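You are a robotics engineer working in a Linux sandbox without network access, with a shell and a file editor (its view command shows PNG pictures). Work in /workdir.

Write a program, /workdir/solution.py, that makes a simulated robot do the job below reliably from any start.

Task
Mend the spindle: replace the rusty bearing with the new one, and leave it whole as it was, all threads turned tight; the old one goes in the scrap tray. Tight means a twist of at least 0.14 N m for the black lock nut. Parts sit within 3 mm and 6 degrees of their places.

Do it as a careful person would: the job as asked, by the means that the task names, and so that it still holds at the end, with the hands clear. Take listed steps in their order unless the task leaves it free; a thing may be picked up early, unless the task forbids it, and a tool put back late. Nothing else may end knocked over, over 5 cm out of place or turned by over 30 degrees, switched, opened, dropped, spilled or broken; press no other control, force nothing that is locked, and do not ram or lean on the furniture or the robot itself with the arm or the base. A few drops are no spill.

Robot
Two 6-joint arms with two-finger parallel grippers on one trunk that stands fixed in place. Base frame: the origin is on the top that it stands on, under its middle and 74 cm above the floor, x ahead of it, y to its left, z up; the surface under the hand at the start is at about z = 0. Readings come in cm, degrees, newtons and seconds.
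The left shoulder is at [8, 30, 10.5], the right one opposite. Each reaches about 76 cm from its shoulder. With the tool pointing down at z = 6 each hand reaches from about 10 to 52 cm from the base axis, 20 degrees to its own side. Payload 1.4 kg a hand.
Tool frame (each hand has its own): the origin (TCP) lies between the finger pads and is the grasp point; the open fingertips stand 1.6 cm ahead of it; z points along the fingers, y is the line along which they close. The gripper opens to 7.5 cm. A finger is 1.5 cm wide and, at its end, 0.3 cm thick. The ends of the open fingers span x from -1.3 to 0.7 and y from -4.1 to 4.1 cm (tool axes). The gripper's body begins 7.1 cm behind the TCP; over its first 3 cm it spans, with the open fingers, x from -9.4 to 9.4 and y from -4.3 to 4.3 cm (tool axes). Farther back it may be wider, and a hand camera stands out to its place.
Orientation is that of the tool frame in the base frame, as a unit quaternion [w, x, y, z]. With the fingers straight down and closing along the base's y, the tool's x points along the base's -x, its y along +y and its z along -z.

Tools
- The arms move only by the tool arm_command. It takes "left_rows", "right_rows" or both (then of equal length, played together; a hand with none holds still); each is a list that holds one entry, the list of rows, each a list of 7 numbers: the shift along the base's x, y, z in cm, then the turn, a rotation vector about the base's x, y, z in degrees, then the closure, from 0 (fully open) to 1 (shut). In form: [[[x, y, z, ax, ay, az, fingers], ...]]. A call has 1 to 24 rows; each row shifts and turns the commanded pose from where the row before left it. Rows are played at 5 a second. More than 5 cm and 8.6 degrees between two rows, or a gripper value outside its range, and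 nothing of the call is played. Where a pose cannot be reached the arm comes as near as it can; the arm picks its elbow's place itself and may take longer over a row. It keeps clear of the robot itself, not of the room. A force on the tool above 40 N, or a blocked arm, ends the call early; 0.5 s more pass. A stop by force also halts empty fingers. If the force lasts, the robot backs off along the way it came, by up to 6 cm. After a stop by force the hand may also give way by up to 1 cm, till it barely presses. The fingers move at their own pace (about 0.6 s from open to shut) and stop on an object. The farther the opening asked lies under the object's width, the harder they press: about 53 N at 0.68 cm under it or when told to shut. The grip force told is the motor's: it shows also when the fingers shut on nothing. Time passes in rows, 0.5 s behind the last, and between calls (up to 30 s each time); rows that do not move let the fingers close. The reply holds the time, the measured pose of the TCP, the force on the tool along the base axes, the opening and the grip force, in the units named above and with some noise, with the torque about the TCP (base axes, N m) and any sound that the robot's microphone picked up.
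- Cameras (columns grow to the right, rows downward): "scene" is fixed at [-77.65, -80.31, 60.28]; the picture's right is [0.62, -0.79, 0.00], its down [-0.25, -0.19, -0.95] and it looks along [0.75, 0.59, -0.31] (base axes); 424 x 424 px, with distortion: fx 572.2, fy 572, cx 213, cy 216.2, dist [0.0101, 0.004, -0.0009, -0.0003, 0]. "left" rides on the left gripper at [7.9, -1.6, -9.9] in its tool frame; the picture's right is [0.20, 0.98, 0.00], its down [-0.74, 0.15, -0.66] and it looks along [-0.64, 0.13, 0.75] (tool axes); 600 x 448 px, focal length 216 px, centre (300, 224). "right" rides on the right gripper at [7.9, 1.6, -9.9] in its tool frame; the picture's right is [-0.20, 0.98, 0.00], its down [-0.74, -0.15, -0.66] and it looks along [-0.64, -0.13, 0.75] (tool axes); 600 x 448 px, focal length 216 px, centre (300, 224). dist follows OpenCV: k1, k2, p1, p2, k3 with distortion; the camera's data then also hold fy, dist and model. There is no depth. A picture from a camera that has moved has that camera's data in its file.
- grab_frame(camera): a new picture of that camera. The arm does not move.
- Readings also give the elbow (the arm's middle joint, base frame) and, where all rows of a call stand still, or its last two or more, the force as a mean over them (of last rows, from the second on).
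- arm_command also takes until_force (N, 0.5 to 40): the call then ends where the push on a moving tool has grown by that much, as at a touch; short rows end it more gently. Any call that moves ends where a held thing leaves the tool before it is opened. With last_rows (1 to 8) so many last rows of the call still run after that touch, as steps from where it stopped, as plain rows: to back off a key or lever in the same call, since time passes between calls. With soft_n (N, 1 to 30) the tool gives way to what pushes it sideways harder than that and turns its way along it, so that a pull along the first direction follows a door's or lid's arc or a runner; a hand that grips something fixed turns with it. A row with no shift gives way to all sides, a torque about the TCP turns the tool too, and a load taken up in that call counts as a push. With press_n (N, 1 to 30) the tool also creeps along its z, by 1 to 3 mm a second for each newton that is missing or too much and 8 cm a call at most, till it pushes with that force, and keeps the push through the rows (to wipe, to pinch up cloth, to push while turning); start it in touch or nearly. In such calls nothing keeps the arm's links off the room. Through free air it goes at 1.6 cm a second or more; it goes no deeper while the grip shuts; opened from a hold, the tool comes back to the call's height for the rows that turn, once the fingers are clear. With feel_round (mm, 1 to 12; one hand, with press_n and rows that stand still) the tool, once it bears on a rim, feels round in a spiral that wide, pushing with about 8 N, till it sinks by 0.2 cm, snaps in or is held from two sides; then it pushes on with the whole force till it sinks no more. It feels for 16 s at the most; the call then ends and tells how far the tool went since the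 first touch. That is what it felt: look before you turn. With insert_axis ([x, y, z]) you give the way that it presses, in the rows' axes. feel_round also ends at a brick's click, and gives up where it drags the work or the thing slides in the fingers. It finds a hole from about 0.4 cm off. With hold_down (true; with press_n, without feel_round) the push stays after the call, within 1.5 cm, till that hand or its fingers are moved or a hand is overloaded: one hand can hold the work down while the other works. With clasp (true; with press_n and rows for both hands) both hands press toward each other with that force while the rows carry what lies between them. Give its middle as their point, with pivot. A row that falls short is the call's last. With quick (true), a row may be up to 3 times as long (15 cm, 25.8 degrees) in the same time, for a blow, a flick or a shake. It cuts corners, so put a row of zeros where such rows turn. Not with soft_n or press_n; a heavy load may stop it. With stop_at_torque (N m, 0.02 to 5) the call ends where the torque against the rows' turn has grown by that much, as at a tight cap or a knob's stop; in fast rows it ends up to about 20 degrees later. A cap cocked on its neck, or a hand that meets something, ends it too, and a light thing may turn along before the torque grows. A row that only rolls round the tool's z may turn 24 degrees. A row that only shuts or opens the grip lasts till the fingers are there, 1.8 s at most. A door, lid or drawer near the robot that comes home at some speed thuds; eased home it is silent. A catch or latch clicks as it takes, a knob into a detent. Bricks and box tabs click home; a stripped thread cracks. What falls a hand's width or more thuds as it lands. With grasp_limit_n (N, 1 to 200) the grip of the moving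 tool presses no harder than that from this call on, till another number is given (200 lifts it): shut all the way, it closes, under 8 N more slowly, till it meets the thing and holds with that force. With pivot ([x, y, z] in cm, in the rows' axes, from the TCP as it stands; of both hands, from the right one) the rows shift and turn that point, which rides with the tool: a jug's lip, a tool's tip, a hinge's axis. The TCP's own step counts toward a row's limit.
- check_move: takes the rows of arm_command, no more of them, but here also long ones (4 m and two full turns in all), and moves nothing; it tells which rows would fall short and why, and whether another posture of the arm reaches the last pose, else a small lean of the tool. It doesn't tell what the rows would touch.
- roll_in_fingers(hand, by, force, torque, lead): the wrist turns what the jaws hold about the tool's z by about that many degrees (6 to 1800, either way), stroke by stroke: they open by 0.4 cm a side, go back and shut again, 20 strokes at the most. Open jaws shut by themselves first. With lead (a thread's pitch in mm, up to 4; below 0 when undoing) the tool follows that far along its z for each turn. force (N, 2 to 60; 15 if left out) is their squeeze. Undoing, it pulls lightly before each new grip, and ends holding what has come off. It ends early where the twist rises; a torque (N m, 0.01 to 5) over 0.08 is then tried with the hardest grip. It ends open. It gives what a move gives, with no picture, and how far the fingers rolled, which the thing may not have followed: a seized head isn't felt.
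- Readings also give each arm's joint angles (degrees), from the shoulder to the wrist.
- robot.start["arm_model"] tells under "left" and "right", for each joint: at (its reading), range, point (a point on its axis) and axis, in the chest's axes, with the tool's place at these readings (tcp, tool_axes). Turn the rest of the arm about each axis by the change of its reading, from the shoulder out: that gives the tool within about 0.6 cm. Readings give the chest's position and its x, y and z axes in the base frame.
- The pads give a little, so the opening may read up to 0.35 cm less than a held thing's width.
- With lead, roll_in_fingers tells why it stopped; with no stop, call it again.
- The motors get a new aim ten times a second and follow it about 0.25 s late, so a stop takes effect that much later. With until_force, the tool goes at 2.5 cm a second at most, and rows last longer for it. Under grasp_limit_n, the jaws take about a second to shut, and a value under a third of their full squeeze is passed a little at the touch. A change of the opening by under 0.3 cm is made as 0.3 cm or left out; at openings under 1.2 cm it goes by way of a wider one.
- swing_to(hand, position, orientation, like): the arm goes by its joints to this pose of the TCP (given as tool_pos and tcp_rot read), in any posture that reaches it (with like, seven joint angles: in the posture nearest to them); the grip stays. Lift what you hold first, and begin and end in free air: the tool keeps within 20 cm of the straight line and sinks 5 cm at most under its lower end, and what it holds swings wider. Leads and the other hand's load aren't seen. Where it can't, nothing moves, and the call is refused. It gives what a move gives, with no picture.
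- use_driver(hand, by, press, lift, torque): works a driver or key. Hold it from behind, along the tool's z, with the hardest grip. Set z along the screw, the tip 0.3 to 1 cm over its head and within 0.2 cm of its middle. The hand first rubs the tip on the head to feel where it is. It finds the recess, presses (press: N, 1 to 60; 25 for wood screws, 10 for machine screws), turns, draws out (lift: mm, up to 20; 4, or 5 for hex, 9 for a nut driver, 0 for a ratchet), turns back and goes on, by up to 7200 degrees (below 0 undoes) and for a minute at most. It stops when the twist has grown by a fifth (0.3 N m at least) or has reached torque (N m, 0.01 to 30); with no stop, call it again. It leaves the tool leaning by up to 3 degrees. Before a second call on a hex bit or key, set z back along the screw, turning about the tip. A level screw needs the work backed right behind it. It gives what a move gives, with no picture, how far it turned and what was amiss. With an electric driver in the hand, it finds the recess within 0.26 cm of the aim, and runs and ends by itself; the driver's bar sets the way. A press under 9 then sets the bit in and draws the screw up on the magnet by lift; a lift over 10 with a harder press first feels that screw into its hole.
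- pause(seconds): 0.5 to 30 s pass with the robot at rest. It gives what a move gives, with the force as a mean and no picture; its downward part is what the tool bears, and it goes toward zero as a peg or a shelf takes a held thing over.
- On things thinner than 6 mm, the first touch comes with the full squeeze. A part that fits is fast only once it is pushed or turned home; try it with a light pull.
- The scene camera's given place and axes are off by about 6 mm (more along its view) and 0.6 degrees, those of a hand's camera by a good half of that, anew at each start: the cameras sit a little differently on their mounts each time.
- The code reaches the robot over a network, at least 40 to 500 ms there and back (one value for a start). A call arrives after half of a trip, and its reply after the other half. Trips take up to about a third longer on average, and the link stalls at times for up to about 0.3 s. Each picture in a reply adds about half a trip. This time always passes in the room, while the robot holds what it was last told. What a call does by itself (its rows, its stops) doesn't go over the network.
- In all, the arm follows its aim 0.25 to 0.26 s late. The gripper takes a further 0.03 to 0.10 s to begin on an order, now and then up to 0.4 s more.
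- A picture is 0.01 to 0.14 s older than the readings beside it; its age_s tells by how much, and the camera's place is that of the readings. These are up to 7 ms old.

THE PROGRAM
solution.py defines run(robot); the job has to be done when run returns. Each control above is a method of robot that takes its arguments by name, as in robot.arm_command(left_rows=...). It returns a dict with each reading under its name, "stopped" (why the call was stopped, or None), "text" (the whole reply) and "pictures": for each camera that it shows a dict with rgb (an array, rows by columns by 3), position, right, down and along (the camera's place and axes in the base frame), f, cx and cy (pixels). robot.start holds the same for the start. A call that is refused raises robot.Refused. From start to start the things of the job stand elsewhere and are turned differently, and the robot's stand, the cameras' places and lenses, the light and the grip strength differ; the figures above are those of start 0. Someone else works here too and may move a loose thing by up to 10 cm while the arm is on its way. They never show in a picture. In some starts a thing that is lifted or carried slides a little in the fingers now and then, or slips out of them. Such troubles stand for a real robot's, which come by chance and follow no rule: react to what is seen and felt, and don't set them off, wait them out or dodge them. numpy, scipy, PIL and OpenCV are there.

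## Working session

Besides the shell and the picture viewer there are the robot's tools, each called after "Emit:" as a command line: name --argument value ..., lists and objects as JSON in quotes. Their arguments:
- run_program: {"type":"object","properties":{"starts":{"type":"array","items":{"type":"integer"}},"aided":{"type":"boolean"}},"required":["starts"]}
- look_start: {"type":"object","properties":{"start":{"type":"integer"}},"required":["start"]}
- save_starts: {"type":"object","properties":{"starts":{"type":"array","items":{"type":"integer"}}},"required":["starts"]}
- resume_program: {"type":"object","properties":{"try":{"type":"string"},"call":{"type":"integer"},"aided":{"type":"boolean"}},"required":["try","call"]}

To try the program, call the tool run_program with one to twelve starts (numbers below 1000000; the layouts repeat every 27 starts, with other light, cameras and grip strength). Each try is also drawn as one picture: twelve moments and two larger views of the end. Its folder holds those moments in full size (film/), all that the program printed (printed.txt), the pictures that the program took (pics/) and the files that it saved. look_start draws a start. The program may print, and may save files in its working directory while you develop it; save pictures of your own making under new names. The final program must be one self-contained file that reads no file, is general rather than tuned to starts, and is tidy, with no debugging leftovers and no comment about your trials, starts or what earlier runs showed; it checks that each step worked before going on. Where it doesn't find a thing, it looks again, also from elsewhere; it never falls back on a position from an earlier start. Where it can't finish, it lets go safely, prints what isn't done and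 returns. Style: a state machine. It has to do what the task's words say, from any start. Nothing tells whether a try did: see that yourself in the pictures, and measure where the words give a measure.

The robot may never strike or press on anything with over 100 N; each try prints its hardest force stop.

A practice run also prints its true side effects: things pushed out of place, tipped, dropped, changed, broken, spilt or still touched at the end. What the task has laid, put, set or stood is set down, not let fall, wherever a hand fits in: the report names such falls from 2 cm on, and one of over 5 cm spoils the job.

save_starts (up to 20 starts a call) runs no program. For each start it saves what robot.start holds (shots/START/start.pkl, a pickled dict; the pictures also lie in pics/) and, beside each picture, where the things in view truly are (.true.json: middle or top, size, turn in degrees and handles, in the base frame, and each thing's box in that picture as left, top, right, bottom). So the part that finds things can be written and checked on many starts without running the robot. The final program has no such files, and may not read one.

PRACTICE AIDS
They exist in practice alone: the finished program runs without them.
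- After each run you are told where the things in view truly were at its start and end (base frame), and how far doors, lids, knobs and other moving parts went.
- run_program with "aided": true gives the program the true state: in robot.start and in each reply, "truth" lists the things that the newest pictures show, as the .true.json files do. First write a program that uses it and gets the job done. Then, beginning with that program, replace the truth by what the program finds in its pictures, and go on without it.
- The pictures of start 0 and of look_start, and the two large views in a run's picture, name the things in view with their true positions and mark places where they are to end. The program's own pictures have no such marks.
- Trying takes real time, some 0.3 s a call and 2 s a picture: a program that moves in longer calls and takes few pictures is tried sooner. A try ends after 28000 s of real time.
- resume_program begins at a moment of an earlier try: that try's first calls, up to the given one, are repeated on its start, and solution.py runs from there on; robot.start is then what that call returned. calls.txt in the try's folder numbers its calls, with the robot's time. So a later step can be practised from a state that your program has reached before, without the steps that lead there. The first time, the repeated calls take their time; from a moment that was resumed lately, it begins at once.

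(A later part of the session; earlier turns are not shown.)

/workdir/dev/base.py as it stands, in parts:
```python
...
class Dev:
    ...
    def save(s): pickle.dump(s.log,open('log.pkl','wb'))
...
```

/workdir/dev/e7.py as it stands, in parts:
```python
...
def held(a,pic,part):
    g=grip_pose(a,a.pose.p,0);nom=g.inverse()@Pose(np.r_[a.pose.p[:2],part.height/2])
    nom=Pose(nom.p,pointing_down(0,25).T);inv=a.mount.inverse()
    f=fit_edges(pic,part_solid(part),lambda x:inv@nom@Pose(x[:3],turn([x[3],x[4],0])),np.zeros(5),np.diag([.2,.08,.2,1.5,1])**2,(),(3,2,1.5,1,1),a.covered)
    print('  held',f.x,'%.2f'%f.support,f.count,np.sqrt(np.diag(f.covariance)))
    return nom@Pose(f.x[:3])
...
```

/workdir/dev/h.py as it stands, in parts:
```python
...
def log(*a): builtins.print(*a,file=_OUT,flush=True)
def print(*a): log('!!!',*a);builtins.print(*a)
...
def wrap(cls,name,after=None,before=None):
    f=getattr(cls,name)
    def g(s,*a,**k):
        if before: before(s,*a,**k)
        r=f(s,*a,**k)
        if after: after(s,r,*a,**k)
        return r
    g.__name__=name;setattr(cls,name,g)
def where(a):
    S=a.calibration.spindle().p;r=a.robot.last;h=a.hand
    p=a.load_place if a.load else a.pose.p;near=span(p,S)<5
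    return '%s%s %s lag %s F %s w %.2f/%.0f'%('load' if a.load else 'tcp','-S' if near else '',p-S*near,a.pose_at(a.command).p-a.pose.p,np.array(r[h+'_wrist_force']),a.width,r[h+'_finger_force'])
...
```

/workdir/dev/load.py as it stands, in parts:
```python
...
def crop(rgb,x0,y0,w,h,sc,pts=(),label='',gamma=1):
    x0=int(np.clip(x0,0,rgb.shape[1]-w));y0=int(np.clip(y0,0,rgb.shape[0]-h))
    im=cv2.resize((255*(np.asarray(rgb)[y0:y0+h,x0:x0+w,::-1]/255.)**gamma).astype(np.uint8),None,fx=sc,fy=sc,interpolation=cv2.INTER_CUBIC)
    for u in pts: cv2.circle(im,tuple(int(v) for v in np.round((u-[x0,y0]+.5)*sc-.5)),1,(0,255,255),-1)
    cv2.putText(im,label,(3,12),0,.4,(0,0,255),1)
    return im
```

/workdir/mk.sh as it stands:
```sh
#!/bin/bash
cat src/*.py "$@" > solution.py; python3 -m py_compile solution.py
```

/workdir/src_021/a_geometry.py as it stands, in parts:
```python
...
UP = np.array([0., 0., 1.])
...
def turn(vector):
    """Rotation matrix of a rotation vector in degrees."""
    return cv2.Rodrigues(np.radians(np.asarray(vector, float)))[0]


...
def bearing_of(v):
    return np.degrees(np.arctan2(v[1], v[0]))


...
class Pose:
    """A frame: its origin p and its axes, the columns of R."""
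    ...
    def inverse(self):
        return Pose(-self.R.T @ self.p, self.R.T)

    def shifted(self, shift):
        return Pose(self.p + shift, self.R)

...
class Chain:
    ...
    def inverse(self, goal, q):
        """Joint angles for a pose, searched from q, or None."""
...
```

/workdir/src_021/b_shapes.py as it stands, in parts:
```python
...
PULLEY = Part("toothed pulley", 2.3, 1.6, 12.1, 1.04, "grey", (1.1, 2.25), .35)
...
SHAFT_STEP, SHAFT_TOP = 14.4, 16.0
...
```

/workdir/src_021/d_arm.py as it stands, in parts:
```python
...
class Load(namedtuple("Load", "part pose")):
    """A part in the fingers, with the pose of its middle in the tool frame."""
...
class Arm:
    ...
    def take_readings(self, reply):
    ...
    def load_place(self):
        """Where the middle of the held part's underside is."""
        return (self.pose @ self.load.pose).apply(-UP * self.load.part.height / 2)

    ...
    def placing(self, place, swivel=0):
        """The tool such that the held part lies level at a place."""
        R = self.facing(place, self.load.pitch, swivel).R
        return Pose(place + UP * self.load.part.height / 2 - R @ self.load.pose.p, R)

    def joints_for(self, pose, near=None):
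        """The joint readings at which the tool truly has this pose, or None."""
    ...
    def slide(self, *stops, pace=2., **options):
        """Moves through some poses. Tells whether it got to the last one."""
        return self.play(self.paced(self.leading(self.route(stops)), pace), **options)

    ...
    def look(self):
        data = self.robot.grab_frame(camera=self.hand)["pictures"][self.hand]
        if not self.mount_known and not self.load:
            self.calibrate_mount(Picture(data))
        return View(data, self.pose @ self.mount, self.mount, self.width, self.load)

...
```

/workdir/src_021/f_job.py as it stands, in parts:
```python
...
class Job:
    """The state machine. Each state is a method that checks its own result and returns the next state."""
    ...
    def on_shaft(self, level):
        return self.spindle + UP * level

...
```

```bash
cd /workdir && cat src/c_vision.py; cat dev/h.py; cat dev/v.sh
```

```text
# ------------------------------------------------------------------------------------ vision

class Picture:
    """A camera's picture with what the fits need of it. Points are given in the camera's frame."""

    def __init__(self, data):
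        self.f, self.centre = data["f"], np.array([data["cx"], data["cy"]], float)
        rgb = np.ascontiguousarray(data["rgb"])
        if data.get("dist") is not None:
            lens = np.array([[self.f, 0, data["cx"]], [0, data.get("fy", self.f), data["cy"]], [0, 0, 1.]])
            ideal = np.array([[self.f, 0, data["cx"]], [0, self.f, data["cy"]], [0, 0, 1.]])
            rgb = cv2.undistort(rgb, lens, np.array(data["dist"], float), None, ideal)
        self.rgb = rgb.astype(np.float32)
        self.size = np.array(rgb.shape[1::-1])
        axes = np.array([data["right"], data["down"], data["along"]], float).T
        self.told_pose = Pose(data["position"], Rotation.from_matrix(axes).as_matrix())
        smooth = cv2.GaussianBlur(self.rgb, (0, 0), 0.6)
        green = smooth[..., 1] - (smooth[..., 0] + smooth[..., 2]) / 2
        self.channels = np.dstack([0.58 * smooth, 1.5 * green]).astype(np.float32)
        self.bench = self.bench_likeness()

    def bench_likeness(self):
        """From 1 where the bench's green shows, lit or shaded, to 0 elsewhere."""
        smooth = cv2.GaussianBlur(self.rgb, (0, 0), 1.0) + 8
        chroma = np.log(smooth[..., 1:2] / smooth[..., [0, 2]])
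        sample = chroma[::4, ::4].reshape(-1, 2)
        sample = sample[(sample[:, 0] > .18) & (sample[:, 1] > 0) & (sample[:, 1] < sample[:, 0] + .05)]
        if len(sample) < 100:
            return np.zeros(chroma.shape[:2], np.float32)
        green = np.median(sample, 0)
        distance = np.linalg.norm(chroma - green, axis=2) / np.linalg.norm(green)
        return np.clip((.75 - distance) / .5, 0, 1).astype(np.float32)

    def project(self, points):
        return self.f * points[..., :2] / np.maximum(points[..., 2:], 1e-3) + self.centre

    def rays(self, pixels):
        flat = (np.asarray(pixels, float) - self.centre) / self.f
        return np.concatenate([flat, np.ones_like(flat[..., :1])], -1)

    def inside(self, pixels, border=3):
        return ((pixels > border) & (pixels < self.size - 1 - border)).all(-1)

    @staticmethod
    def sample(image, pixels):
        pixels = pixels.astype(np.float32)
        return cv2.remap(image, pixels[..., 0], pixels[..., 1], cv2.INTER_CUBIC, borderMode=cv2.BORDER_REPLICATE)

    def nearest_edges(self, pixels, normals, reach):
        """How far along each normal the likeliest colour edge lies, and how clear it is."""
        steps = np.arange(-max(2, 2.5 * reach) - .5, max(2, 2.5 * reach) + .51, .25)
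        lines = pixels[:, None] + steps[None, :, None] * normals[:, None]
        along = (normals[:, ::-1] * [1, -1])[:, None]
        profile = sum(self.sample(self.channels, lines + k * along) for k in (-.8, 0, .8)) / 3
        slope, steps = np.linalg.norm(profile[:, 4:] - profile[:, :-4], axis=2), steps[2:-2]
        left, middle, right = slope[:, :-2], slope[:, 1:-1], slope[:, 2:]
        peaks = np.where((middle >= left) & (middle > right), middle, 0)
        best = np.arange(len(pixels)), (np.sqrt(peaks) * np.exp(-.5 * (steps[1:-1] / reach) ** 2)).argmax(1)
        bend = np.minimum(left[best] - 2 * middle[best] + right[best], -1e-6)
        offset = steps[1:-1][best[1]] + .25 * np.clip(.5 * (left[best] - right[best]) / bend, -1, 1)
        return offset, np.where(peaks[best] > 3, np.minimum(peaks[best], 20) / 20, 0)

    def nearest_outline(self, pixels, normals, reach):
        """The same for the place where the bench begins, going outward along each normal."""
        steps = np.arange(-2 * reach - 3, 2 * reach + 3.1, .5)
        total = np.cumsum(self.sample(self.bench, pixels[:, None] + steps[None, :, None] * normals[:, None]), 1)
        rise, steps = (total[:, 12:] - 2 * total[:, 6:-6] + total[:, :-12]) / 6, steps[6:-6] + .25
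        best = (rise * np.exp(-.25 * (steps / reach) ** 2)).argmax(1)
        return steps[best], np.clip(rise[np.arange(len(best)), best], 0, 1) ** 2


Fit = namedtuple("Fit", "x covariance support count")


def fit_edges(picture, solid, place, x, covariance, outline=(), edges=(), hidden=None, begin=None):
    """Adjusts x, of which the given value and covariance are the prior, till the solid matches the picture.

    place(x) is the solid's pose in the camera's frame; hidden(points) tells which points of that frame
    are covered. The outline against the bench is matched first, then all edges, each within the
    listed reaches in pixels. The fit's support is the share of edge points that were found.
    """
    prior, firmness = np.array(x, float), np.linalg.inv(covariance)
    x = prior if begin is None else np.array(begin, float)
    support, count = 0., 0
    for is_outline, reach in [(True, r) for r in outline] + [(False, r) for r in edges]:
        pose = place(x)
        eye = pose.inverse().p
        points, directions = solid.edges(eye)
        across = unit(np.cross(directions, points - eye))
        usable = picture.inside(picture.project(pose.apply(points)))
        if hidden:
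            usable &= ~hidden(pose.apply(points))
        if is_outline:
            plus, minus = (solid.blocks(eye + 4 * (points + side * across - eye), eye, 0) for side in (.15, -.15))
            across[plus] *= -1
            usable &= plus != minus
        points, directions, across = points[usable], directions[usable], across[usable]
        count = len(points)
        if count < 12:
            return Fit(prior, covariance, 0., count)
        pixels = picture.project(pose.apply(points))
        normals = unit(picture.project(pose.apply(points + .01 * directions)) - pixels)[:, ::-1] * [-1, 1]
        outward = ((picture.project(pose.apply(points + .01 * across)) - pixels) * normals).sum(1)
        normals *= np.where(outward < 0, -1, 1)[:, None]
        offset, clarity = (picture.nearest_outline if is_outline else picture.nearest_edges)(pixels, normals, reach)
        targets = pixels + offset[:, None] * normals
        misses = lambda v: ((picture.project(place(v).apply(points)) - targets) * normals).sum(1)
        J, start, scale = jacobian(misses, x), misses(x), 0.4 * reach
        step = np.zeros(len(x))
        for _ in range(6):
            weight = clarity / (1 + ((start + J @ step) / scale) ** 2) / (2.5 * scale) ** 2
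            total = J.T @ (J * weight[:, None]) + firmness
            step = -np.linalg.solve(total, J.T @ (weight * start) + firmness @ (x - prior))
        x = x + step
        support = np.mean((np.abs(start + J @ step) < (1.5 if is_outline else .6)) & (clarity > .1))
    return Fit(x, np.linalg.inv(total), support, count)


class View(Picture):
    """A hand camera's picture, with where the camera stood and what the hand hid of it."""

    def __init__(self, data, camera, mount, width, load=None):
        super().__init__(data)
        self.camera, self.mount, self.fingers, self.load = camera, mount, Fingers(width), load

    def behind_fingers(self, points):
        return self.fingers.blocks(self.mount.apply(points), self.mount.p)

    def behind_hand(self, points):
        hidden = self.behind_fingers(points)
        if self.load:
            part, to_part = self.load.part, self.load.pose.inverse() @ self.mount
            wrapping = Solid([(0, 0, part.radius + .25, -part.height / 2 - .25, part.height / 2 + .25)])
            hidden |= wrapping.blocks(to_part.apply(points), to_part.p)
        return hidden

    @cached_property
    def uncovered(self):
        """1 at the pixels that the hand leaves free, else 0."""
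        columns, rows = (np.arange(2, size, 4) for size in self.size)
        free = ~self.behind_hand(40 * self.rays(lattice(columns, rows))).reshape(len(columns), len(rows)).T
        free = cv2.erode(free.astype(np.uint8), np.ones((3, 3)))
        return cv2.resize(free, tuple(map(int, self.size)), interpolation=cv2.INTER_NEAREST)

    @cached_property
    def balanced(self):
        """The picture's colours as they would be in the usual light."""
        bench = self.rgb[self.bench > .9]
        return self.rgb * (COLOURS["bench"] / np.median(bench, 0) if len(bench) > 500 else 1)

    @cached_property
    def red(self):
        """1 at the pixels that have the tray's colour, else 0."""
        return (self.balanced[..., 0] > 1.3 * self.balanced[..., 1:].max(2) + 10).astype(np.float32)

    @cached_property
    def grain(self):
        """The direction of the edge at each pixel, as a doubled angle's cosine and sine."""
        x, y = (cv2.Sobel(self.channels, cv2.CV_32F, *order, ksize=3) / 8 for order in ((1, 0), (0, 1)))
        xx, yy, xy = (cv2.GaussianBlur(v.sum(2), (0, 0), .7) for v in (x * x, y * y, x * y))
        return np.dstack([xx - yy, 2 * xy]) / (xx + yy + 9)[..., None]

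    def evidence(self, points, likeness):
        """From 1 to -1: whether these points of the base frame look like something. 0 where they are unseen."""
        seen = np.pad((2 * likeness - 1) * self.uncovered, 1)
        pixels = np.clip(np.rint(self.project(self.camera.inverse().apply(points))) + 1, 0, self.size + 1).astype(int)
        return seen[pixels[..., 1], pixels[..., 0]]

    def likely_places(self, inside, likeness, outside, ground, cell, yaws=(0,), count=3):
        """Places (x, y, yaw) of a thing whose likeness shows at the points inside, with ground at those outside."""
        steps = within(1.8 * self.camera.p[2], cell)
        places = lattice(steps, steps, [0]) + at_height(self.camera.p, 0)
        places = places[self.evidence(places + inside.mean(0), np.ones_like(likeness)) > 0]
        scores = np.array([sum(weight * self.evidence(places[:, None] + points @ turn(UP * yaw).T, image).mean(1)
                               for points, image, weight in ((inside, likeness, 1), (outside, ground, 1.5)))
                           for yaw in yaws])
        best_yaws, scores, found = np.array(yaws)[scores.argmax(0)], scores.max(0), []
        while len(found) < count and len(places) and scores.max() > .6:
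            best = scores.argmax()
            found.append(np.r_[places[best, :2], best_yaws[best]])
            scores[span(places, places[best]) < 4 * cell] = 0
        return found

    def rate(self, solid, frame, centres, hidden):
        """How well the picture's edges run along a solid's, for each of some nearby places of it.

        frame is the pose, in the camera's frame, of the axes that the solid and its centres are given in.
        """
        centres = frame.apply(centres)
        middle = centres.mean(0)
        points, directions = (v @ frame.R.T for v in solid.edges(-frame.R.T @ middle))
        shown = ~hidden(points + middle) & self.inside(self.project(points + middle))
        if shown.mean() < .3:
            return np.zeros(len(centres))
        points, directions = points[shown], directions[shown]
        x, y = unit(self.project(middle + points + .01 * directions) - self.project(middle + points)).T
        pixels = self.project(centres[:, None] + points).astype(np.float32)
        grain = cv2.remap(self.grain, pixels[..., 0], pixels[..., 1], cv2.INTER_LINEAR)
        return (grain * np.c_[y * y - x * x, -2 * x * y]).sum(2).mean(1)

    def has_colour(self, part, place):
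        """Whether the top face of a part lying there would have the part's colour."""
        points = circle_edge(*place[:2], place[2] + part.height, np.mean(part.band), 36)[0]
        points = self.camera.inverse().apply(points)
        pixels = self.project(points[~self.behind_hand(points)])
        if self.inside(pixels).sum() < 6:
            return False
        seen = np.median(self.sample(self.balanced.astype(np.float32), pixels[self.inside(pixels)][None])[0], 0)
        ratios = {name: np.log((seen.clip(0) + 15) / np.add(colour, 15)) for name, colour in COLOURS.items()}
        misses = {name: np.hypot(np.linalg.norm(r - r.mean()), .3 * r.mean()) for name, r in ratios.items()}
        return misses[part.colour] < min(misses.values()) + .12

    def match_part(self, part, place, reach, heights=within(.6, .3)):
        """Where a part lies flat near a place (the middle of its underside), or None."""
        solid, frame, middle = part_solid(part), self.camera.inverse(), UP * part.height / 2
        places = place + lattice(within(reach, .12), within(reach, .12), heights)
        scores = self.rate(solid, frame, places + middle, self.behind_hand)
        best = places[scores.argmax()]
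        if scores.max() < .3:
            return None
        fit = fit_edges(self, solid, lambda x: frame @ Pose(x + middle), at_height(best, place[2]),
                        np.diag([1, 1, .3]) ** 2, (), (1.5, 1.2, 1, 1), self.behind_hand, best)
        return fit.x if fit.support > .36 and self.has_colour(part, fit.x) else None

    def search_part(self, part, taken):
        """Where a part lies anywhere in the picture, leaving out the places taken by others, or None."""
        face = circle_edge(0, 0, part.height, np.mean(part.band), 12)[0]
        around = circle_edge(0, 0, part.height / 2, part.radius + 1.3, 16)[0]
        ground = np.maximum(self.bench, self.red) if part is RUSTY else self.bench
        for place in self.likely_places(face, 1 - ground, around, ground, .5, count=16):
            if all(span(place, other) > 2.5 for other in taken):
                found = self.match_part(part, at_height(place, 0), 1.2, np.arange(-.6, 1.3, .3))
                if found is not None:
                    return found
        return None

    def spindle_places(self):
        """Places (x, y, yaw) where the spindle may stand."""
        inside, outside = spindle_probes()
        return self.likely_places(inside, 1 - self.bench, outside, self.bench, 1., range(-90, 90, 15))

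    def fit_spindle(self, solid, place, prior, rough):
        """Fits the spindle, whose pose in the camera's frame is place(x). A rough prior is tried at many points."""
        def best_fit(begins, outline, edges):
            fits = (fit_edges(self, solid, place, np.zeros(6), prior, outline, edges, self.behind_hand, begin)
                    for begin in begins)
            return max(fits, key=lambda fit: fit.support)

        if not rough:
            return best_fit([np.zeros(6)], (5, 3, 2), (1.5, 1.2, 1, 1))
        draw = np.random.default_rng(0).multivariate_normal
        guesses = draw(np.zeros(6), prior, 4000)
        poses = [self.camera @ place(guess) for guess in guesses]
        inside, outside = (self.evidence([pose.apply(points) for pose in poses], self.bench).mean(1)
                           for points in spindle_probes())
        fit = best_fit([np.zeros(6), *guesses[np.argsort(inside - outside)[:5]]], (16, 12, 12, 8, 6, 4, 3, 2), (1.5, 1.2))
        return best_fit([fit.x, *draw(fit.x, 200 * fit.covariance, 12)], (), (2, 1.5, 1.5, 1.2, 1, 1))

    def is_in_tray(self, place):
        """Whether the tray shows all round the rusty bearing, were it to lie at a place."""
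        ring = circle_edge(*place[:2], TRAY_FLOOR + RUSTY.height / 2, RUSTY.radius + 1.1, 40)[0]
        evidence = self.evidence(ring, self.red)
        return evidence.sum() > max(5, .45 * np.abs(evidence).sum())

    def find_tray(self):
        """The pose of the red tray, if it stands near, or None."""
        inside = lattice(*np.outer(TRAY[:2] - 1, np.linspace(-1, 1, 5)), [2])
        outside = lattice(*np.outer(TRAY[:2] + 2.5, np.linspace(-1, 1, 5)), [1.5])
        outside = outside[(np.abs(outside[:, :2]) > TRAY[:2]).any(1)]
        pose_of = lambda x: Pose([x[0], x[1], x[3]], turn(UP * x[2]))
        best, found = .72, None
        for place in self.likely_places(inside, self.red, outside, self.bench, 1., range(-90, 90, 15)):
            fit = fit_edges(self, Solid([], TRAY), lambda x: self.camera.inverse() @ pose_of(x), np.r_[place, 0],
                            np.diag([2, 2, 12, .6]) ** 2, (16, 12, 8, 6, 4, 4), (), self.behind_hand)
            red = self.evidence(pose_of(fit.x).apply(inside), self.red).mean() > .62
            if fit.support > best and red and abs(fit.x[3]) < 1.8 and span(fit.x, self.camera.p) < 30:
                best, found = fit.support, pose_of(fit.x)
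        return found

import pickle,builtins,time,zlib,traceback
np.set_printoptions(precision=2,suppress=True,linewidth=240)
_OUT=open('log.txt','w');LOG=[];G={}
def log(*a): builtins.print(*a,file=_OUT,flush=True)
def print(*a): log('!!!',*a);builtins.print(*a)
TN={'lock nut':'nut','thrust collar':'collar','toothed pulley':'pulley','flinger ring':'flinger','red bearing':'red bearing','spacer sleeve':'sleeve','rusty bearing':'rusty','new bearing':'new bearing'}
PARTS={p.name:p for p in MENDED+[RUSTY]}
class Counted:
    def __init__(s,r,n=0): s._r=r;s.n=n;s.start=r.start;s.Refused=r.Refused;s.last=r.start;s.truth={};s.pics=0
    def __getattr__(s,k):
        if k.startswith('_'): raise AttributeError(k)
        def call(**g):
            s.n+=1;r=getattr(s._r,k)(**g)
            if k=='grab_frame':
                s.pics+=1;s.frame=r
                for t in r.get('truth') or []:
                    if 'centre' in t: s.truth[t['name']]=t
                if s.pics==1: log('frame keys',list(r))
            elif k!='check_move':
                s.last=r
                x=[l for l in r['text'].split('\n') if any(w in l for w in('reach','sound','heard','hears'))]
                if r['stopped'] or x: log('      STOP',s.n,r['stopped'],x)
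            return r
        return call
def checkpoint(robot,job):
    class P(pickle.Pickler):
        def persistent_id(s,o):
            if isinstance(o,Counted): return 'robot'
            if isinstance(o,Part): return 'P:'+o.name
            if isinstance(o,type) and globals().get(o.__name__) is o and o.__module__ not in('scipy.spatial._qhull','scipy.spatial.transform._rotation','collections'): return o.__name__
    cells=job.bench.cells;job.bench.cells=None;tr=job.troubles;job.troubles=None;job.__dict__.pop('retract',0);lo=job.lookouts;job.lookouts=None
    with open('ck_%d.pkl'%robot.n,'wb') as f: P(f).dump(job)
    job.bench.cells=cells;job.troubles=tr;job.lookouts=lo
def restore(robot,path):
    class U(pickle.Unpickler):
        def persistent_load(s,k): return robot if k=='robot' else PARTS[k[2:]] if k.startswith('P:') else globals()[k]
    robot.n=int(path.split('ck_')[1][:-4]);job=U(open(path,'rb')).load();job.bench.cells=Bench(None).cells;job.troubles=(Trouble,robot.Refused)
    return job
def wrap(cls,name,after=None,before=None):
    f=getattr(cls,name)
    def g(s,*a,**k):
        if before: before(s,*a,**k)
        r=f(s,*a,**k)
        if after: after(s,r,*a,**k)
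        return r
    g.__name__=name;setattr(cls,name,g)
def where(a):
    S=a.calibration.spindle().p;r=a.robot.last;h=a.hand
    p=a.load_place if a.load else a.pose.p;near=span(p,S)<5
    return '%s%s %s lag %s F %s w %.2f/%.0f'%('load' if a.load else 'tcp','-S' if near else '',p-S*near,a.pose_at(a.command).p-a.pose.p,np.array(r[h+'_wrist_force']),a.width,r[h+'_finger_force'])
def true(robot,part):
    for t in robot.frame.get('truth') or []:
        if TN[part.name] in t['name'] and 'centre' in t: return 'true %s tilt %s'%(np.array(t['centre'])-UP*part.height/2,t['tilt'])
    return ''
wrap(View,'is_in_tray',lambda v,r,p:log('   in_tray',r,p,v.evidence(circle_edge(*p[:2],1.1,3.45,40)[0],v.red).sum(),np.abs(v.evidence(circle_edge(*p[:2],1.1,3.45,40)[0],v.red)).sum()))
def state_in(j):
    r=j.arm.robot;log('==',sys._getframe(1).f_locals['name'],'call',r.n,'t',r.last['t'],j.arm.hand,[p.name.split()[0] for p in j.stack],'rise %.2f'%j.rise,'load',j.arm.load and j.arm.load.part.name,'cpu %.0f'%time.process_time())
import sys
for n in 'retract find_spindle calibrate find_tray find_part unscrew take_off park scrap pick put_on screw tighten recover finish give_up'.split():
    def mk(n): return lambda j:log('==',n,'call',j.arm.robot.n,'t',j.arm.robot.last['t'],j.arm.hand,[p.name.split()[0] for p in j.stack],'rise %.2f'%j.rise,'load',j.arm.load and j.arm.load.part.name,'cpu %.0f'%time.process_time()) or G.update(state=n)
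    wrap(Job,n,before=mk(n))
wrap(Job,'decide',before=lambda j:checkpoint(j.arm.robot,j))
def looked(a,v):
    r=a.robot;d=dict(r.frame['pictures'][a.hand]);d['rgb']=cv2.imencode('.png',np.ascontiguousarray(d['rgb']))[1]
    j=G['job'];LOG.append(dict(n=r.n,state=G.get('state'),hand=a.hand,pic=d,truth=r.frame.get('truth'),view=v,w=a.width,q=a.q.copy(),stack=[p.name for p in j.stack],rise=j.rise))
    flush(1)
def flush(keep):
    while len(LOG)>keep:
        e=LOG.pop(0);v=e.pop('view');e.update(cam=(v.camera.p,v.camera.R),mount=(v.mount.p,v.mount.R),load=v.load and (v.load.part.name,v.load.pose.p,v.load.pose.R),x=getattr(v,'x',None) if getattr(v,'x',None) is not None else G['job'].calibration.x.copy())
        with open('views.pkl','ab') as f: pickle.dump(e,f)
wrap(Arm,'look',looked)
_fit=fit_edges
def fit_edges(*a,**k): G['fit']=_fit(*a,**k);return G['fit']
wrap(View,'fit_spindle',lambda v,r,*a:G.update(fit=r))
_rate=View.rate
def rate(s,*a,**k): r=_rate(s,*a,**k);G['rate']=max(G.get('rate',0),r.max());return r
View.rate=rate
def sc(): return 'rate %.2f'%G.pop('rate',0)
def ft(): return 'sup %.2f/%d'%(G['fit'].support,G['fit'].count)
def spindled(a,r,v,s): v.x=a.calibration.x.copy();log('   spindle',a.robot.n,r>0,ft(),G['fit'].x,'S',a.calibration.x[:3])
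wrap(Arm,'locate_spindle',spindled)
wrap(Arm,'locate_load',lambda a,r,v:log('   held',a.robot.n,r,sc(),ft(),G['fit'].x,'p',a.load.pose.p,'pitch %.1f'%a.load.pitch,where(a),true(a.robot,a.load.part)))
wrap(View,'match_part',lambda v,r,p,pl,reach,*a:(r is not None or not a) and log('   match',G['job'].arm.robot.n,p.name,r,'from',pl,sc(),ft(),true(G['job'].arm.robot,p)),lambda *a:G.pop('rate',0))
wrap(View,'find_tray',lambda v,r:r and log('   tray',r.p,'%.0f'%bearing_of(r.R[:,0]),ft(),G['job'].arm.robot.truth.get('scrap tray',{}).get('centre')))
wrap(Job,'height_on_shaft',lambda j,r,v,p,l:log('   shaft',j.arm.robot.n,p.name,None if r is None else r-j.spindle,sc(),true(j.arm.robot,p)))
wrap(Job,'plan',lambda j,r,a,o,*x:log('   plan',r and r[1:],'call',a.robot.n))
wrap(Job,'stroke',lambda j,r,*a,**k:log('   stroke','%.0f'%r[0],r[1],'rise %.2f'%j.rise,where(j.arm),'Tz',j.arm.robot.last[j.arm.hand+'_ft_torque'][2]))
wrap(Job,'feel_for_shaft',lambda j,r,x:log('   feel %.2f'%x,where(j.arm)))
wrap(Arm,'slide',lambda a,r,*s,**k:('until_force' in k or not r or k.get('pace')==.5) and log('   slide',a.robot.n,r,k.get('until_force'),'miss',a.pose.p-s[-1].p,where(a)))
wrap(Arm,'settle',lambda a,r,g,*x:log('   settle',a.robot.n,a.robot.n-G['n0'],'miss',a.pose.p-g.p),lambda a,*x:G.update(n0=a.robot.n))
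wrap(Arm,'grip',lambda a,r,p,pl:log('   grip',p.name,'dw %.2f'%(a.width-2*p.radius),a.load.pose.p,'pitch %.1f'%a.load.pitch))
wrap(Arm,'spans',lambda a,r,p:r or log('   spans',p.name,a.width))
wrap(Arm,'release',before=lambda a,w:log('   release',where(a),'lag6 %.1f'%(a.command[5]-a.q[5]),'Tz',a.robot.last[a.hand+'_ft_torque'][2]))
wrap(Arm,'calibrate_mount',lambda a,r,p:log('   mount',a.hand,a.mount_known))
RESUME=None
def run(robot):
    robot=Counted(robot)
    try:
        G['job']=job=restore(robot,RESUME) if RESUME else Job(robot)
        if RESUME: job.retract=job.decide
        job.run()
    except Exception: log(traceback.format_exc());raise
    finally:
        flush(0);log('END call',robot.n,'t',robot.last['t'],'pics',robot.pics,'cpu %.0f'%time.process_time())
#!/bin/bash
# compact log view
sed -e 's/\[.rusty.*\] rise/rise/; s/\[.new.*\] rise/rise/; s/stopped in row \([0-9]*\) ([a-z]* hand): the force on the tool changed by as much as was asked.*/F/; s/; the commanded pose[a-z ,]*//; s/  */ /g; s/np.float64//g; s/\[ /[/g; s/ \]/]/g' "$1" | grep -v "STOP [0-9]* F$"
```

```bash
cd /workdir && dev/v.sh runs/021_start1036/log.txt | awk '/== take_off call 12[0-9]/{f=1} f{print; n++} n>45{exit}' | cut -c1-260; ls runs/021_start1036 | head -50
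```

```text
== take_off call 124 t 273.2 left rise 0.00 load None cpu 31
 spindle 126 True sup 0.68/617 [-0.03 -0.05 -0.08 0.22 -0.21 -0.06] S [15.23 -5.65 -3.7]
 shaft 126 toothed pulley [0. 0.08 12.15] rate 0.78 
 slide 127 True 15 miss [0.15 -0.2 -0.14] tcp-S [0.02 0.3 16.1] lag [-0.51 0.1 0.22] F [1.3 -4.4 2.7] w 6.08/0
 spindle 128 True sup 0.69/640 [0.04 -0. -0.09 0.1 -0.16 0.03] S [15.23 -5.65 -3.71]
 settle 129 1 miss [0.05 -0.01 -0.12]
 slide 130 True 12 miss [0.1 -0.22 0.09] tcp-S [-0.03 0.29 14.23] lag [-0.37 0.17 0.16] F [1.9 -4.1 1.1] w 6.08/0
 settle 131 1 miss [0.02 0.01 -0.04]
 grip toothed pulley dw -0.17 [-0.12 0. 1.26] pitch 24.9
 slide 133 False 14 miss [-0.03 -0.04 -4.98] load-S [-0.05 -0.01 12.11] lag [-0.56 0.44 0.2] F [0.4 -4.4 3.6] w 4.43/54
 slide 134 False 18 miss [-0.03 -0.05 -4.91] load-S [-0.05 0.05 12.16] lag [-0.56 0.44 0.21] F [0. -1.9 1.4] w 4.39/53
 slide 135 False 22 miss [-0.04 -0.05 -4.82] load-S [-0.09 0.19 12.21] lag [-0.53 0.39 0.37] F [-1.1 -0.9 1.] w 4.39/53
 held 136 True rate 0.60 sup 0.69/95 [-0.08 -0.01 0.23 -6.22] p [-0.15 -0.01 1.02] pitch 18.7 load-S [-0.09 0.15 12.45] lag [-0.53 0.39 0.37] F [-1.1 -0.9 1.] w 4.39/53 
!!! take_off: the toothed pulley did not come clear of the shaft
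== recover call 136 t 293.1 left rise 0.00 load toothed pulley cpu 32
 STOP 137 None ['left hand out of reach, approached as far as the arm can: row 7 (row 7: joint 4 at its end (1 is at the shoulder); short by 0.8 cm and 0.0 degrees)']
 slide 137 False 25 miss [0.05 -0.15 -2.56] load-S [-0.12 0.27 14.96] lag [0. 0. 0.] F [-0.6 -1.4 -2.1] w 4.36/51
== park call 137 t 296.2 left rise 0.00 load toothed pulley cpu 32
 plan (array([31., 26., 0.]), (0.0)) call 138
 held 140 True rate 0.75 sup 0.79/94 [0.04 0. -0.05 -9.48] p [-0.18 -0.01 1.09] pitch 9.2 load [31.19 25.92 8.89] lag [0.03 0.06 -0.75] F [2.5 -0.5 1.6] w 4.36/51 
 slide 141 True 15 miss [-0.32 0.02 0.38] load [30.7 26.02 1.88] lag [-0.04 0.09 -0.94] F [-0.7 -0.5 0.8] w 4.36/52
 settle 142 1 miss [0.17 -0.09 0.28]
 slide 143 True 9 miss [0.08 -0. 0.34] load [31.1 25.99 -0.16] lag [-0.18 0.14 -0.99] F [-0.7 -1.1 3.7] w 4.36/52
 release load [31.1 25.99 -0.16] lag [-0.18 0.14 -0.99] F [-0.7 -1.1 3.7] w 4.36/52 lag6 -0.4 Tz 0.07
 match 147 toothed pulley [30.87 26.04 -0.14] from [31.1 25.99 -0.16] rate 0.93 sup 0.86/111 
== take_off call 147 t 313.9 left rise 0.00 load None cpu 33
 spindle 149 True sup 0.67/547 [-0.04 -0.02 -0.01 0.1 -0.11 -0.11] S [15.23 -5.66 -3.72]
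 shaft 149 flinger ring [-0.08 0. 11.25] rate 0.72 
 slide 150 True 15 miss [0.05 -0.08 0.47] tcp-S [-0.08 0.43 14.86] lag [-0.1 -0.01 -0.96] F [0.2 -0.5 1.9] w 6.48/0
 spindle 151 True sup 0.69/601 [0.06 0.05 -0.07 0.15 -0.09 0.06] S [15.23 -5.66 -3.72]
 settle 152 1 miss [0.02 0. 0.18]
 slide 153 True 12 miss [-0.07 -0.07 0.12] tcp-S [-0.2 0.44 13.1] lag [-0.24 0.07 -1.11] F [0.7 0.2 2.4] w 6.48/0
 settle 153 0 miss [-0.07 -0.07 0.12]
 grip flinger ring dw -0.28 [0.23 0. 1.45] pitch 25.3
 slide 155 True 14 miss [0.17 -0.16 0.08] load-S [0.18 -0.16 17.18] lag [0.13 0.15 -0.46] F [-1.3 2.6 -2.4] w 4.72/51
 held 156 True rate 0.69 sup 0.70/98 [0.1 0.01 0.04 -0.89] p [0.12 0.01 1.45] pitch 24.4 load-S [0.22 -0.26 17.23] lag [0.13 0.15 -0.46] F [-1.3 2.6 -2.4] w 4.72/51 
== park call 156 t 331.8 left rise 0.00 load flinger ring cpu 33
 plan (array([30.5, 34. , 0.]), (0.0)) call 157
 held 159 True rate 0.75 sup 0.74/98 [0.02 0.02 -0.02 -0.13] p [0.11 0.03 1.47] pitch 24.3 load [30.73 34. 8.37] lag [-0.14 -0.03 -0.71] F [0.7 1. 2.1] w 4.72/50 
 slide 160 True 15 miss [-0.08 0.04 0.18] load [30.43 34.05 1.68] lag [-0.06 -0.05 -0.64] F [0.8 -0.4 2.2] w 4.72/50
 settle 160 0 miss [-0.08 0.04 0.48]
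 slide 161 True 9 miss [0.13 0.02 0.32] load [30.64 34.02 -0.18] lag [-0.22 -0.07 -0.87] F [-0.4 1.8 5.6] w 4.72/50
 release load [30.64 34.02 -0.18] lag [-0.22 -0.07 -0.87] F [-0.4 1.8 5.6] w 4.72/50 lag6 -0.2 Tz 0.0
 match 165 flinger ring [30.42 34.07 -0.25] from [30.64 34.02 -0.18] rate 0.80 sup 0.71/116 
== take_off call 165 t 349.0 left rise 0.00 load None cpu 34
 spindle 168 True sup 0.67/546 [-0.01 -0.01 0.01 0.07 -0.01 -0.06] S [15.24 -5.66 -3.73]
calls.txt
ck_10.pkl
ck_101.pkl
ck_115.pkl
ck_124.pkl
ck_137.pkl
ck_147.pkl
ck_156.pkl
ck_165.pkl
ck_179.pkl
ck_189.pkl
ck_203.pkl
ck_212.pkl
ck_222.pkl
ck_235.pkl
ck_24.pkl
ck_243.pkl
ck_245.pkl
ck_250.pkl
ck_254.pkl
ck_265.pkl
ck_278.pkl
ck_290.pkl
ck_311.pkl
ck_323.pkl
ck_343.pkl
ck_355.pkl
ck_376.pkl
ck_39.pkl
ck_393.pkl
ck_414.pkl
ck_425.pkl
ck_442.pkl
ck_452.pkl
ck_471.pkl
ck_485.pkl
ck_500.pkl
ck_570.pkl
ck_6.pkl
ck_81.pkl
ck_92.pkl
film
film.png
log.txt
pics
printed.txt
solution.py
views.pkl
```

```bash
cd /workdir && for r in runs/020_* runs/021_*; do echo "$r: $(grep -c . $r/printed.txt) $(tail -1 $r/log.txt)"; grep '!!!' $r/log.txt | grep -v mended | cut -c1-140; done
```

```text
runs/020_start1004: 1 END call 482 t 876.6 pics 106 cpu 28
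runs/020_start1019: 7 END call 185 t 381.4 pics 78 cpu 28
!!! calibrate: the left arm could not be calibrated
!!! calibrate: the left arm could not be calibrated
!!! calibrate: the left arm could not be calibrated
!!! calibrate: the left arm could not be calibrated
!!! calibrate: the left arm could not be calibrated
!!! calibrate: the left arm could not be calibrated
!!! Not done: the rusty bearing is not in the scrap tray; the new bearing is not on the spindle; the lock nut has not been tightened.
runs/020_start30: 2 END call 505 t 890.4 pics 110 cpu 31
!!! park: the left arm was stopped on its way
runs/020_start32: 3 END call 495 t 940.7 pics 109 cpu 28
!!! put_on: the left arm was stopped on its way
!!! pick: the lock nut is not where it was
runs/020_start33: 2 END call 554 t 922.5 pics 109 cpu 28
!!! pick: the new bearing is not where it was
runs/020_start35: 2 END call 512 t 1105.4 pics 109 cpu 28
!!! pick: the new bearing is not where it was
runs/020_start37: 1 END call 515 t 853.3 pics 106 cpu 28
runs/020_start39: 1 END call 543 t 1047.8 pics 122 cpu 40
runs/020_start41: 3 END call 542 t 899.7 pics 111 cpu 29
!!! take_off: the fingers missed the toothed pulley
!!! pick: the spacer sleeve is not where it was
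runs/020_start42: 1 END call 469 t 841.4 pics 106 cpu 27
runs/020_start43: 2 END call 497 t 819.4 pics 108 cpu 28
!!! pick: the fingers did not get round the new bearing
runs/020_start45: 1 END call 487 t 957.8 pics 106 cpu 28
runs/021_start1002: 1 END call 535 t 979.3 pics 112 cpu 58
runs/021_start1003: 3 END call 540 t 1144.1 pics 114 cpu 55
!!! pick: the new bearing has left the fingers
!!! put_on: the left arm was stopped on its way
runs/021_start1016: 1 END call 516 t 944.8 pics 107 cpu 54
runs/021_start1019: 3 END call 569 t 1200.2 pics 125 cpu 67
!!! pick: the left arm was stopped on its way
!!! pick: the flinger ring is not where it was
runs/021_start1036: 5 END call 571 t 1031.6 pics 115 cpu 59
!!! take_off: the toothed pulley did not come clear of the shaft
!!! pick: the new bearing is not where it was
!!! pick: the right arm was stopped on its way
!!! pick: the right arm was stopped on its way
runs/021_start39: 1 END call 593 t 1136.4 pics 123 cpu 68
runs/021_start46: 1 END call 532 t 990.1 pics 107 cpu 54
runs/021_start49: 3 END call 556 t 969.1 pics 112 cpu 55
!!! take_off: the fingers did not get round the flinger ring
!!! pick: the spacer sleeve is not where it was
runs/021_start51: 1 END call 508 t 1016.1 pics 107 cpu 54
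runs/021_start52: 1 END call 524 t 912.1 pics 107 cpu 54
runs/021_start55: 1 END call 515 t 958.3 pics 107 cpu 55
runs/021_start56: 3 END call 562 t 1048.8 pics 117 cpu 59
!!! pick: the fingers did not get round the new bearing
!!! pick: the red bearing is not where it was
```

```bash
cd /workdir && for r in runs/01[5-9]_* runs/020_* runs/021_*; do [ -f $r/log.txt ] && dev/v.sh $r/log.txt | grep -B1 -A1 -E "slide [0-9]+ False (14|18|22) " | sed "s|^|$(basename $r) |" | cut -c1-190; done | head -90; cat runs/021_start1036/calls.txt | sed -n 128,140p | cut -c1-400
```

```text
015_start0  STOP 164 stopped in row 9 (left hand): the held thing left the tool[]
015_start0  slide 164 False 14 miss [0.02 0.06 -1.68] load-S [0.03 0.05 15.42] lag [0. 0. 0.] F [0.5 -0.4 0.3] w 1.92/0
015_start0 !!! take_off: the spacer sleeve has left the fingers
016_start1  STOP 201 stopped in row 5 (left hand): the held thing left the tool[]
016_start1  slide 201 False 14 miss [-0.04 0.07 -3.95] load-S [-0.04 0.07 13.15] lag [0. 0. 0.] F [0.1 0.9 0.6] w 3.12/0
016_start1 !!! take_off: the red bearing has left the fingers
021_start1036  grip toothed pulley dw -0.17 [-0.12 0. 1.26] pitch 24.9
021_start1036  slide 133 False 14 miss [-0.03 -0.04 -4.98] load-S [-0.05 -0.01 12.11] lag [-0.56 0.44 0.2] F [0.4 -4.4 3.6] w 4.43/54
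021_start1036  slide 134 False 18 miss [-0.03 -0.05 -4.91] load-S [-0.05 0.05 12.16] lag [-0.56 0.44 0.21] F [0. -1.9 1.4] w 4.39/53
021_start1036  slide 135 False 22 miss [-0.04 -0.05 -4.82] load-S [-0.09 0.19 12.21] lag [-0.53 0.39 0.37] F [-1.1 -0.9 1.] w 4.39/53
021_start1036  held 136 True rate 0.60 sup 0.69/95 [-0.08 -0.01 0.23 -6.22] p [-0.15 -0.01 1.02] pitch 18.7 load-S [-0.09 0.15 12.45] lag [-0.53 0.39 0.37] F [-1.1 -0.9 1.] w 4.39/53 
128 281.1 s grab_frame
129 282.3 s arm_command
130 284.4 s arm_command
131 285.5 s arm_command
132 287.2 s arm_command
133 288.7 s arm_command
134 290.7 s arm_command
135 293.1 s arm_command
136 293.2 s grab_frame
137 296.2 s arm_command
138 296.8 s check_move
139 302.1 s arm_command
140 302.4 s grab_frame
```

```bash
cd /workdir && cat > dev/x1.py <<'EOF'

RESUME='/workdir/runs/021_start1036/ck_124.pkl'
def _after(a,r,*s,**k):
    if a.load and k.get('until_force'):
        log('   TEXT',a.robot.last['text'][:700].replace('\n',' | '))
        v=a.look();log('   TRUTH',[(t['name'],t.get('centre'),t.get('tilt')) for t in a.robot.frame.get('truth') or [] if 'pull' in t['name'] or 'fling' in t['name']])
wrap(Arm,'slide',_after)
Job.park=lambda j:None
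EOF
./mk.sh dev/h.py dev/x1.py
```

```text
(no output)
```

Emit:
resume_program --try "021_start1036" --call 124 --aided true

```text
start 1036: the program ran to its end; ended at 296 s after 15 calls; force stops 0; side effects: sp pulley is still touched; picture: runs/022_start1036/film.png
truly, at the start (base frame, cm): new bearing middle [27.1, 1.3, 0.7], turned -159.0 degrees; steel spacer sleeve middle [14.0, -5.0, 9.3], turned -90.0 degrees; red bearing middle [14.0, -5.0, 10.6], turned -90.0 degrees; black flinger ring middle [14.0, -5.0, 11.7], turned -90.0 degrees; toothed pulley middle [14.0, -5.0, 12.9], turned -90.0 degrees; brass thrust collar middle [14.0, -5.0, 14.1], turned -90.0 degrees; black lock nut middle [14.0, -5.0, 15.2], turned -90.0 degrees; rusty bearing middle [14.0, -5.0, 7.9], turned -90.0 degrees; scrap top [21.0, -35.0, 0.4], turned -90.0 degrees; oil can middle [47.0, 40.0, 9.3], turned -90.0 degrees; scrap tray middle [21.0, -35.0, 1.5], turned -90.0 degrees; yellow-marked valve body middle [34.5, -53.0, 2.5], turned -90.0 degrees; leaflet middle [45.3, -4.5, 13.3], turned -83.0 degrees
truly, at the end (base frame, cm): new bearing middle [27.1, 1.3, 0.7], turned -159.0 degrees; steel spacer sleeve middle [14.0, -5.0, 9.3], turned -90.0 degrees; red bearing middle [14.0, -5.0, 10.6], turned -90.0 degrees; black flinger ring middle [14.0, -5.0, 11.7], turned -90.0 degrees; toothed pulley middle [14.3, -5.1, 17.6], turned -89.0 degrees; black lock nut middle [20.6, 12.5, 0.6], turned -168.0 degrees; rusty bearing middle [14.0, -5.0, 7.9], turned -90.0 degrees; scrap top [21.0, -35.0, 0.4], turned -90.0 degrees; scrap tray middle [21.0, -35.0, 1.5], turned -90.0 degrees; leaflet middle [45.3, -4.5, 13.3], turned -83.0 degrees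; yellow-marked valve body middle [34.5, -53.0, 2.5], turned -90.0 degrees
```

```bash
cd /workdir && dev/v.sh runs/022_start1036/log.txt | cut -c1-900
```

```text
== take_off call 124 t 273.6 left rise 0.00 load None cpu 1
frame keys ['stopped', 'text', 'taken', 'truth', 'pictures']
 spindle 126 True sup 0.69/614 [-0.04 -0.05 -0.05 0.17 -0.13 -0.11] S [15.22 -5.65 -3.7]
 shaft 126 toothed pulley [0. 0.08 12.15] rate 0.79 true [14. -5. 12.1] tilt 0
 slide 127 True 15 miss [0.61 -0.15 -0.26] tcp-S [0.48 0.36 15.98] lag [-0.55 0.15 0.34] F [0. -3.8 2.8] w 6.08/0
 spindle 128 True sup 0.64/617 [0.01 0.01 -0.04 0.14 -0.19 -0.05] S [15.23 -5.65 -3.7]
 settle 130 2 miss [0.28 -0.1 0.03]
 slide 131 True 12 miss [0.24 -0.19 0.02] tcp-S [0.11 0.31 14.15] lag [-0.71 0.06 0.07] F [0.3 -2.4 2.5] w 6.08/0
 settle 135 4 miss [0.22 0.06 0.08]
 grip toothed pulley dw -0.21 [0.11 0. 1.4] pitch 25.2
 slide 137 True 14 miss [0.21 -0.04 -0.29] load-S [0.22 -0.04 16.81] lag [-0.24 0.03 0.16] F [-1.1 3.3 -2.9] w 4.39/52
 TEXT t: 295.1 | left_tool_pos: [16.22, -2.27, 18.33] | left_tcp_rot: [0.136, 0.591, 0.788, -0.103] | left_wrist_force: [-1.1, 3.3, -2.9] | left_ft_torque: [-0.08, 0.05, 0.02] | left_gripper_width: 4.39 | left_finger_force: 52.5 | left_joint angles: [72.3, 7.3, 0.0, 83.2, 69.9, 89.4, -1.3] | left_elbow: [7.59, 24.87, 36.69] | right_tool_pos: [23.37, -28.71, 21.0] | right_tcp_rot: [0.17, 0.005, 0.985, 0.006] | right_wrist_force: [-0.4, -0.8, 0.5] | right_ft_torque: [0.01, -0.06, 0.01] | right_gripper_width: 5.72 | right_finger_force: 0.1 | right_joint angles: [3.9, -25.4, 0.0, 104.0, 81.9, 90.7, 4.3] | right_elbow: [-3.3, -30.59, 34.28] | left joints allow a turn about the tool's z of: [120.0, -120.0] | chest position: [0.0, 0.0, 10.
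 TRUTH [('black flinger ring', [14.0, -5.0, 11.7], 0), ('toothed pulley', [14.3, -5.1, 17.6], 1)]
 held 139 True rate 0.76 sup 0.71/96 [0.06 0.01 0.13 -2.01] p [-0. 0. 1.31] pitch 23.2 load-S [0.25 -0.12 16.95] lag [-0.24 0.03 0.16] F [-1.1 3.3 -2.9] w 4.39/52 true [14.3 -5.1 16.8] tilt 1
END call 139 t 295.1 pics 4 cpu 1
```

```bash
cd /workdir && cat > dev/x1.py <<'EOF'

RESUME='/workdir/runs/021_start1036/ck_124.pkl'
def show(a):
    v=a.look();log('   TRUTH',[(t['name'],t.get('centre'),t.get('tilt')) for t in a.robot.frame.get('truth') or [] if 'pull' in t['name'] or 'fling' in t['name']],where(a),a.robot.last['left_ft_torque'],a.robot.last['stopped'])
    return v
def take_off(j):
    a=j.arm;a.take_readings(a.robot.start);a.opening=2*PULLEY.radius-1.1
    a.command=a.joints_for(a.pose.shifted([-.56,.44,.2]),a.q)
    pose=a.pose;level=Pose(j.on_shaft(PULLEY.seat)+UP*.8,turn(UP*(bearing_of(pose.R[:,1])-90)));held=pose.inverse()@level
    a.load=Load(PULLEY,Pose([-.12,0,1.26],held.R))
    show(a)
    for force in (14,18):
        a.slide(a.placing(j.on_shaft(SHAFT_TOP+1.1)),pace=1,until_force=force)
        show(a)
        if a.load_place[2]>SHAFT_TOP: break
Job.take_off=take_off
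EOF
./mk.sh dev/h.py dev/x1.py
```

```text
(no output)
```

Emit:
resume_program --try "021_start1036" --call 132 --aided true

```text
start 1036: the program ran to its end; ended at 292 s after 5 calls; force stops 0; side effects: sp flinger is still touched; sp pulley is still touched; picture: runs/023_start1036/film.png
truly, at the start (base frame, cm): new bearing middle [27.1, 1.3, 0.7], turned -159.0 degrees; steel spacer sleeve middle [14.0, -5.0, 9.3], turned -90.0 degrees; red bearing middle [14.0, -5.0, 10.6], turned -90.0 degrees; black flinger ring middle [14.0, -5.0, 11.7], turned -90.0 degrees; toothed pulley middle [14.0, -5.0, 12.9], turned -90.0 degrees; brass thrust collar middle [14.0, -5.0, 14.1], turned -90.0 degrees; black lock nut middle [14.0, -5.0, 15.2], turned -90.0 degrees; rusty bearing middle [14.0, -5.0, 7.9], turned -90.0 degrees; scrap top [21.0, -35.0, 0.4], turned -90.0 degrees; oil can middle [47.0, 40.0, 9.3], turned -90.0 degrees; scrap tray middle [21.0, -35.0, 1.5], turned -90.0 degrees; yellow-marked valve body middle [34.5, -53.0, 2.5], turned -90.0 degrees; leaflet middle [45.3, -4.5, 13.3], turned -83.0 degrees
truly, at the end (base frame, cm): new bearing middle [27.1, 1.3, 0.7], turned -159.0 degrees; steel spacer sleeve middle [14.0, -5.0, 9.3], turned -90.0 degrees; red bearing middle [14.0, -5.0, 10.6], turned -89.0 degrees; black flinger ring middle [13.9, -5.0, 11.7], turned -86.0 degrees; toothed pulley middle [14.0, -5.0, 13.0], turned -87.0 degrees; black lock nut middle [20.6, 12.5, 0.6], turned -168.0 degrees; rusty bearing middle [14.0, -5.0, 7.9], turned -90.0 degrees; scrap top [21.0, -35.0, 0.4], turned -90.0 degrees; scrap tray middle [21.0, -35.0, 1.5], turned -90.0 degrees; leaflet middle [45.3, -4.5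, 13.3], turned -83.0 degrees; yellow-marked valve body middle [34.5, -53.0, 2.5], turned -90.0 degrees
```

```bash
cd /workdir && dev/v.sh $(ls -d runs/*_start1036 | tail -1)/log.txt | cut -c1-500
```

```text
frame keys ['stopped', 'text', 'taken', 'truth', 'pictures']
 TRUTH [('black flinger ring', [13.9, -5.0, 11.7], 1), ('toothed pulley', [14.1, -5.0, 13.0], 0)] load-S [0.01 0.02 12.24] lag [-0.56 0.44 0.2] F [-0.3 -4.6 3.] w 4.43/54 [0.02, -0.31, 0.0] None
 slide 126 False 14 miss [0.01 0.01 -4.84] load-S [-0. 0.04 12.25] lag [-0.56 0.46 0.17] F [-0.8 -3.2 0.6] w 4.43/53
 TRUTH [('black flinger ring', [13.9, -5.0, 11.7], 2), ('toothed pulley', [14.1, -5.0, 13.0], 1)] load-S [-0. 0.04 12.25] lag [-0.56 0.46 0.17] F [-0.8 -3.2 0.6] w 4.43/53 [0.07, -0.27, -0.03] F
 slide 128 False 18 miss [-0.02 -0.01 -4.79] load-S [-0.05 0.11 12.27] lag [-0.51 0.44 0.25] F [-0.4 -2.3 2.4] w 4.39/53
 TRUTH [('black flinger ring', [13.9, -5.0, 11.7], 2), ('toothed pulley', [14.0, -5.0, 13.0], 2)] load-S [-0.05 0.11 12.27] lag [-0.51 0.44 0.25] F [-0.4 -2.3 2.4] w 4.39/53 [-0.2, -0.25, 0.05] F
END call 129 t 291.4 pics 3 cpu 1
```

```bash
cd /workdir && ls runs/023_start1036/film runs/023_start1036/pics; python3 -c "
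from PIL import Image
import glob
f=sorted(glob.glob('runs/023_start1036/pics/*left.png'));print(f)
a=Image.open(f[-1]).crop((150,100,450,380)).resize((900,840),Image.LANCZOS);a.save('/tmp/v.png')"
```

```text
runs/023_start1036/film:
00_273s.png
01_273s.png
02_273s.png
03_289s.png
04_289s.png
05_289s.png
06_289s.png
07_289s.png
08_289s.png
09_292s.png
10_292s.png
11_292s.png

runs/023_start1036/pics:
166_left.json
166_left.png
169_left.json
169_left.png
171_left.json
171_left.png
['runs/023_start1036/pics/166_left.png', 'runs/023_start1036/pics/169_left.png', 'runs/023_start1036/pics/171_left.png']
```

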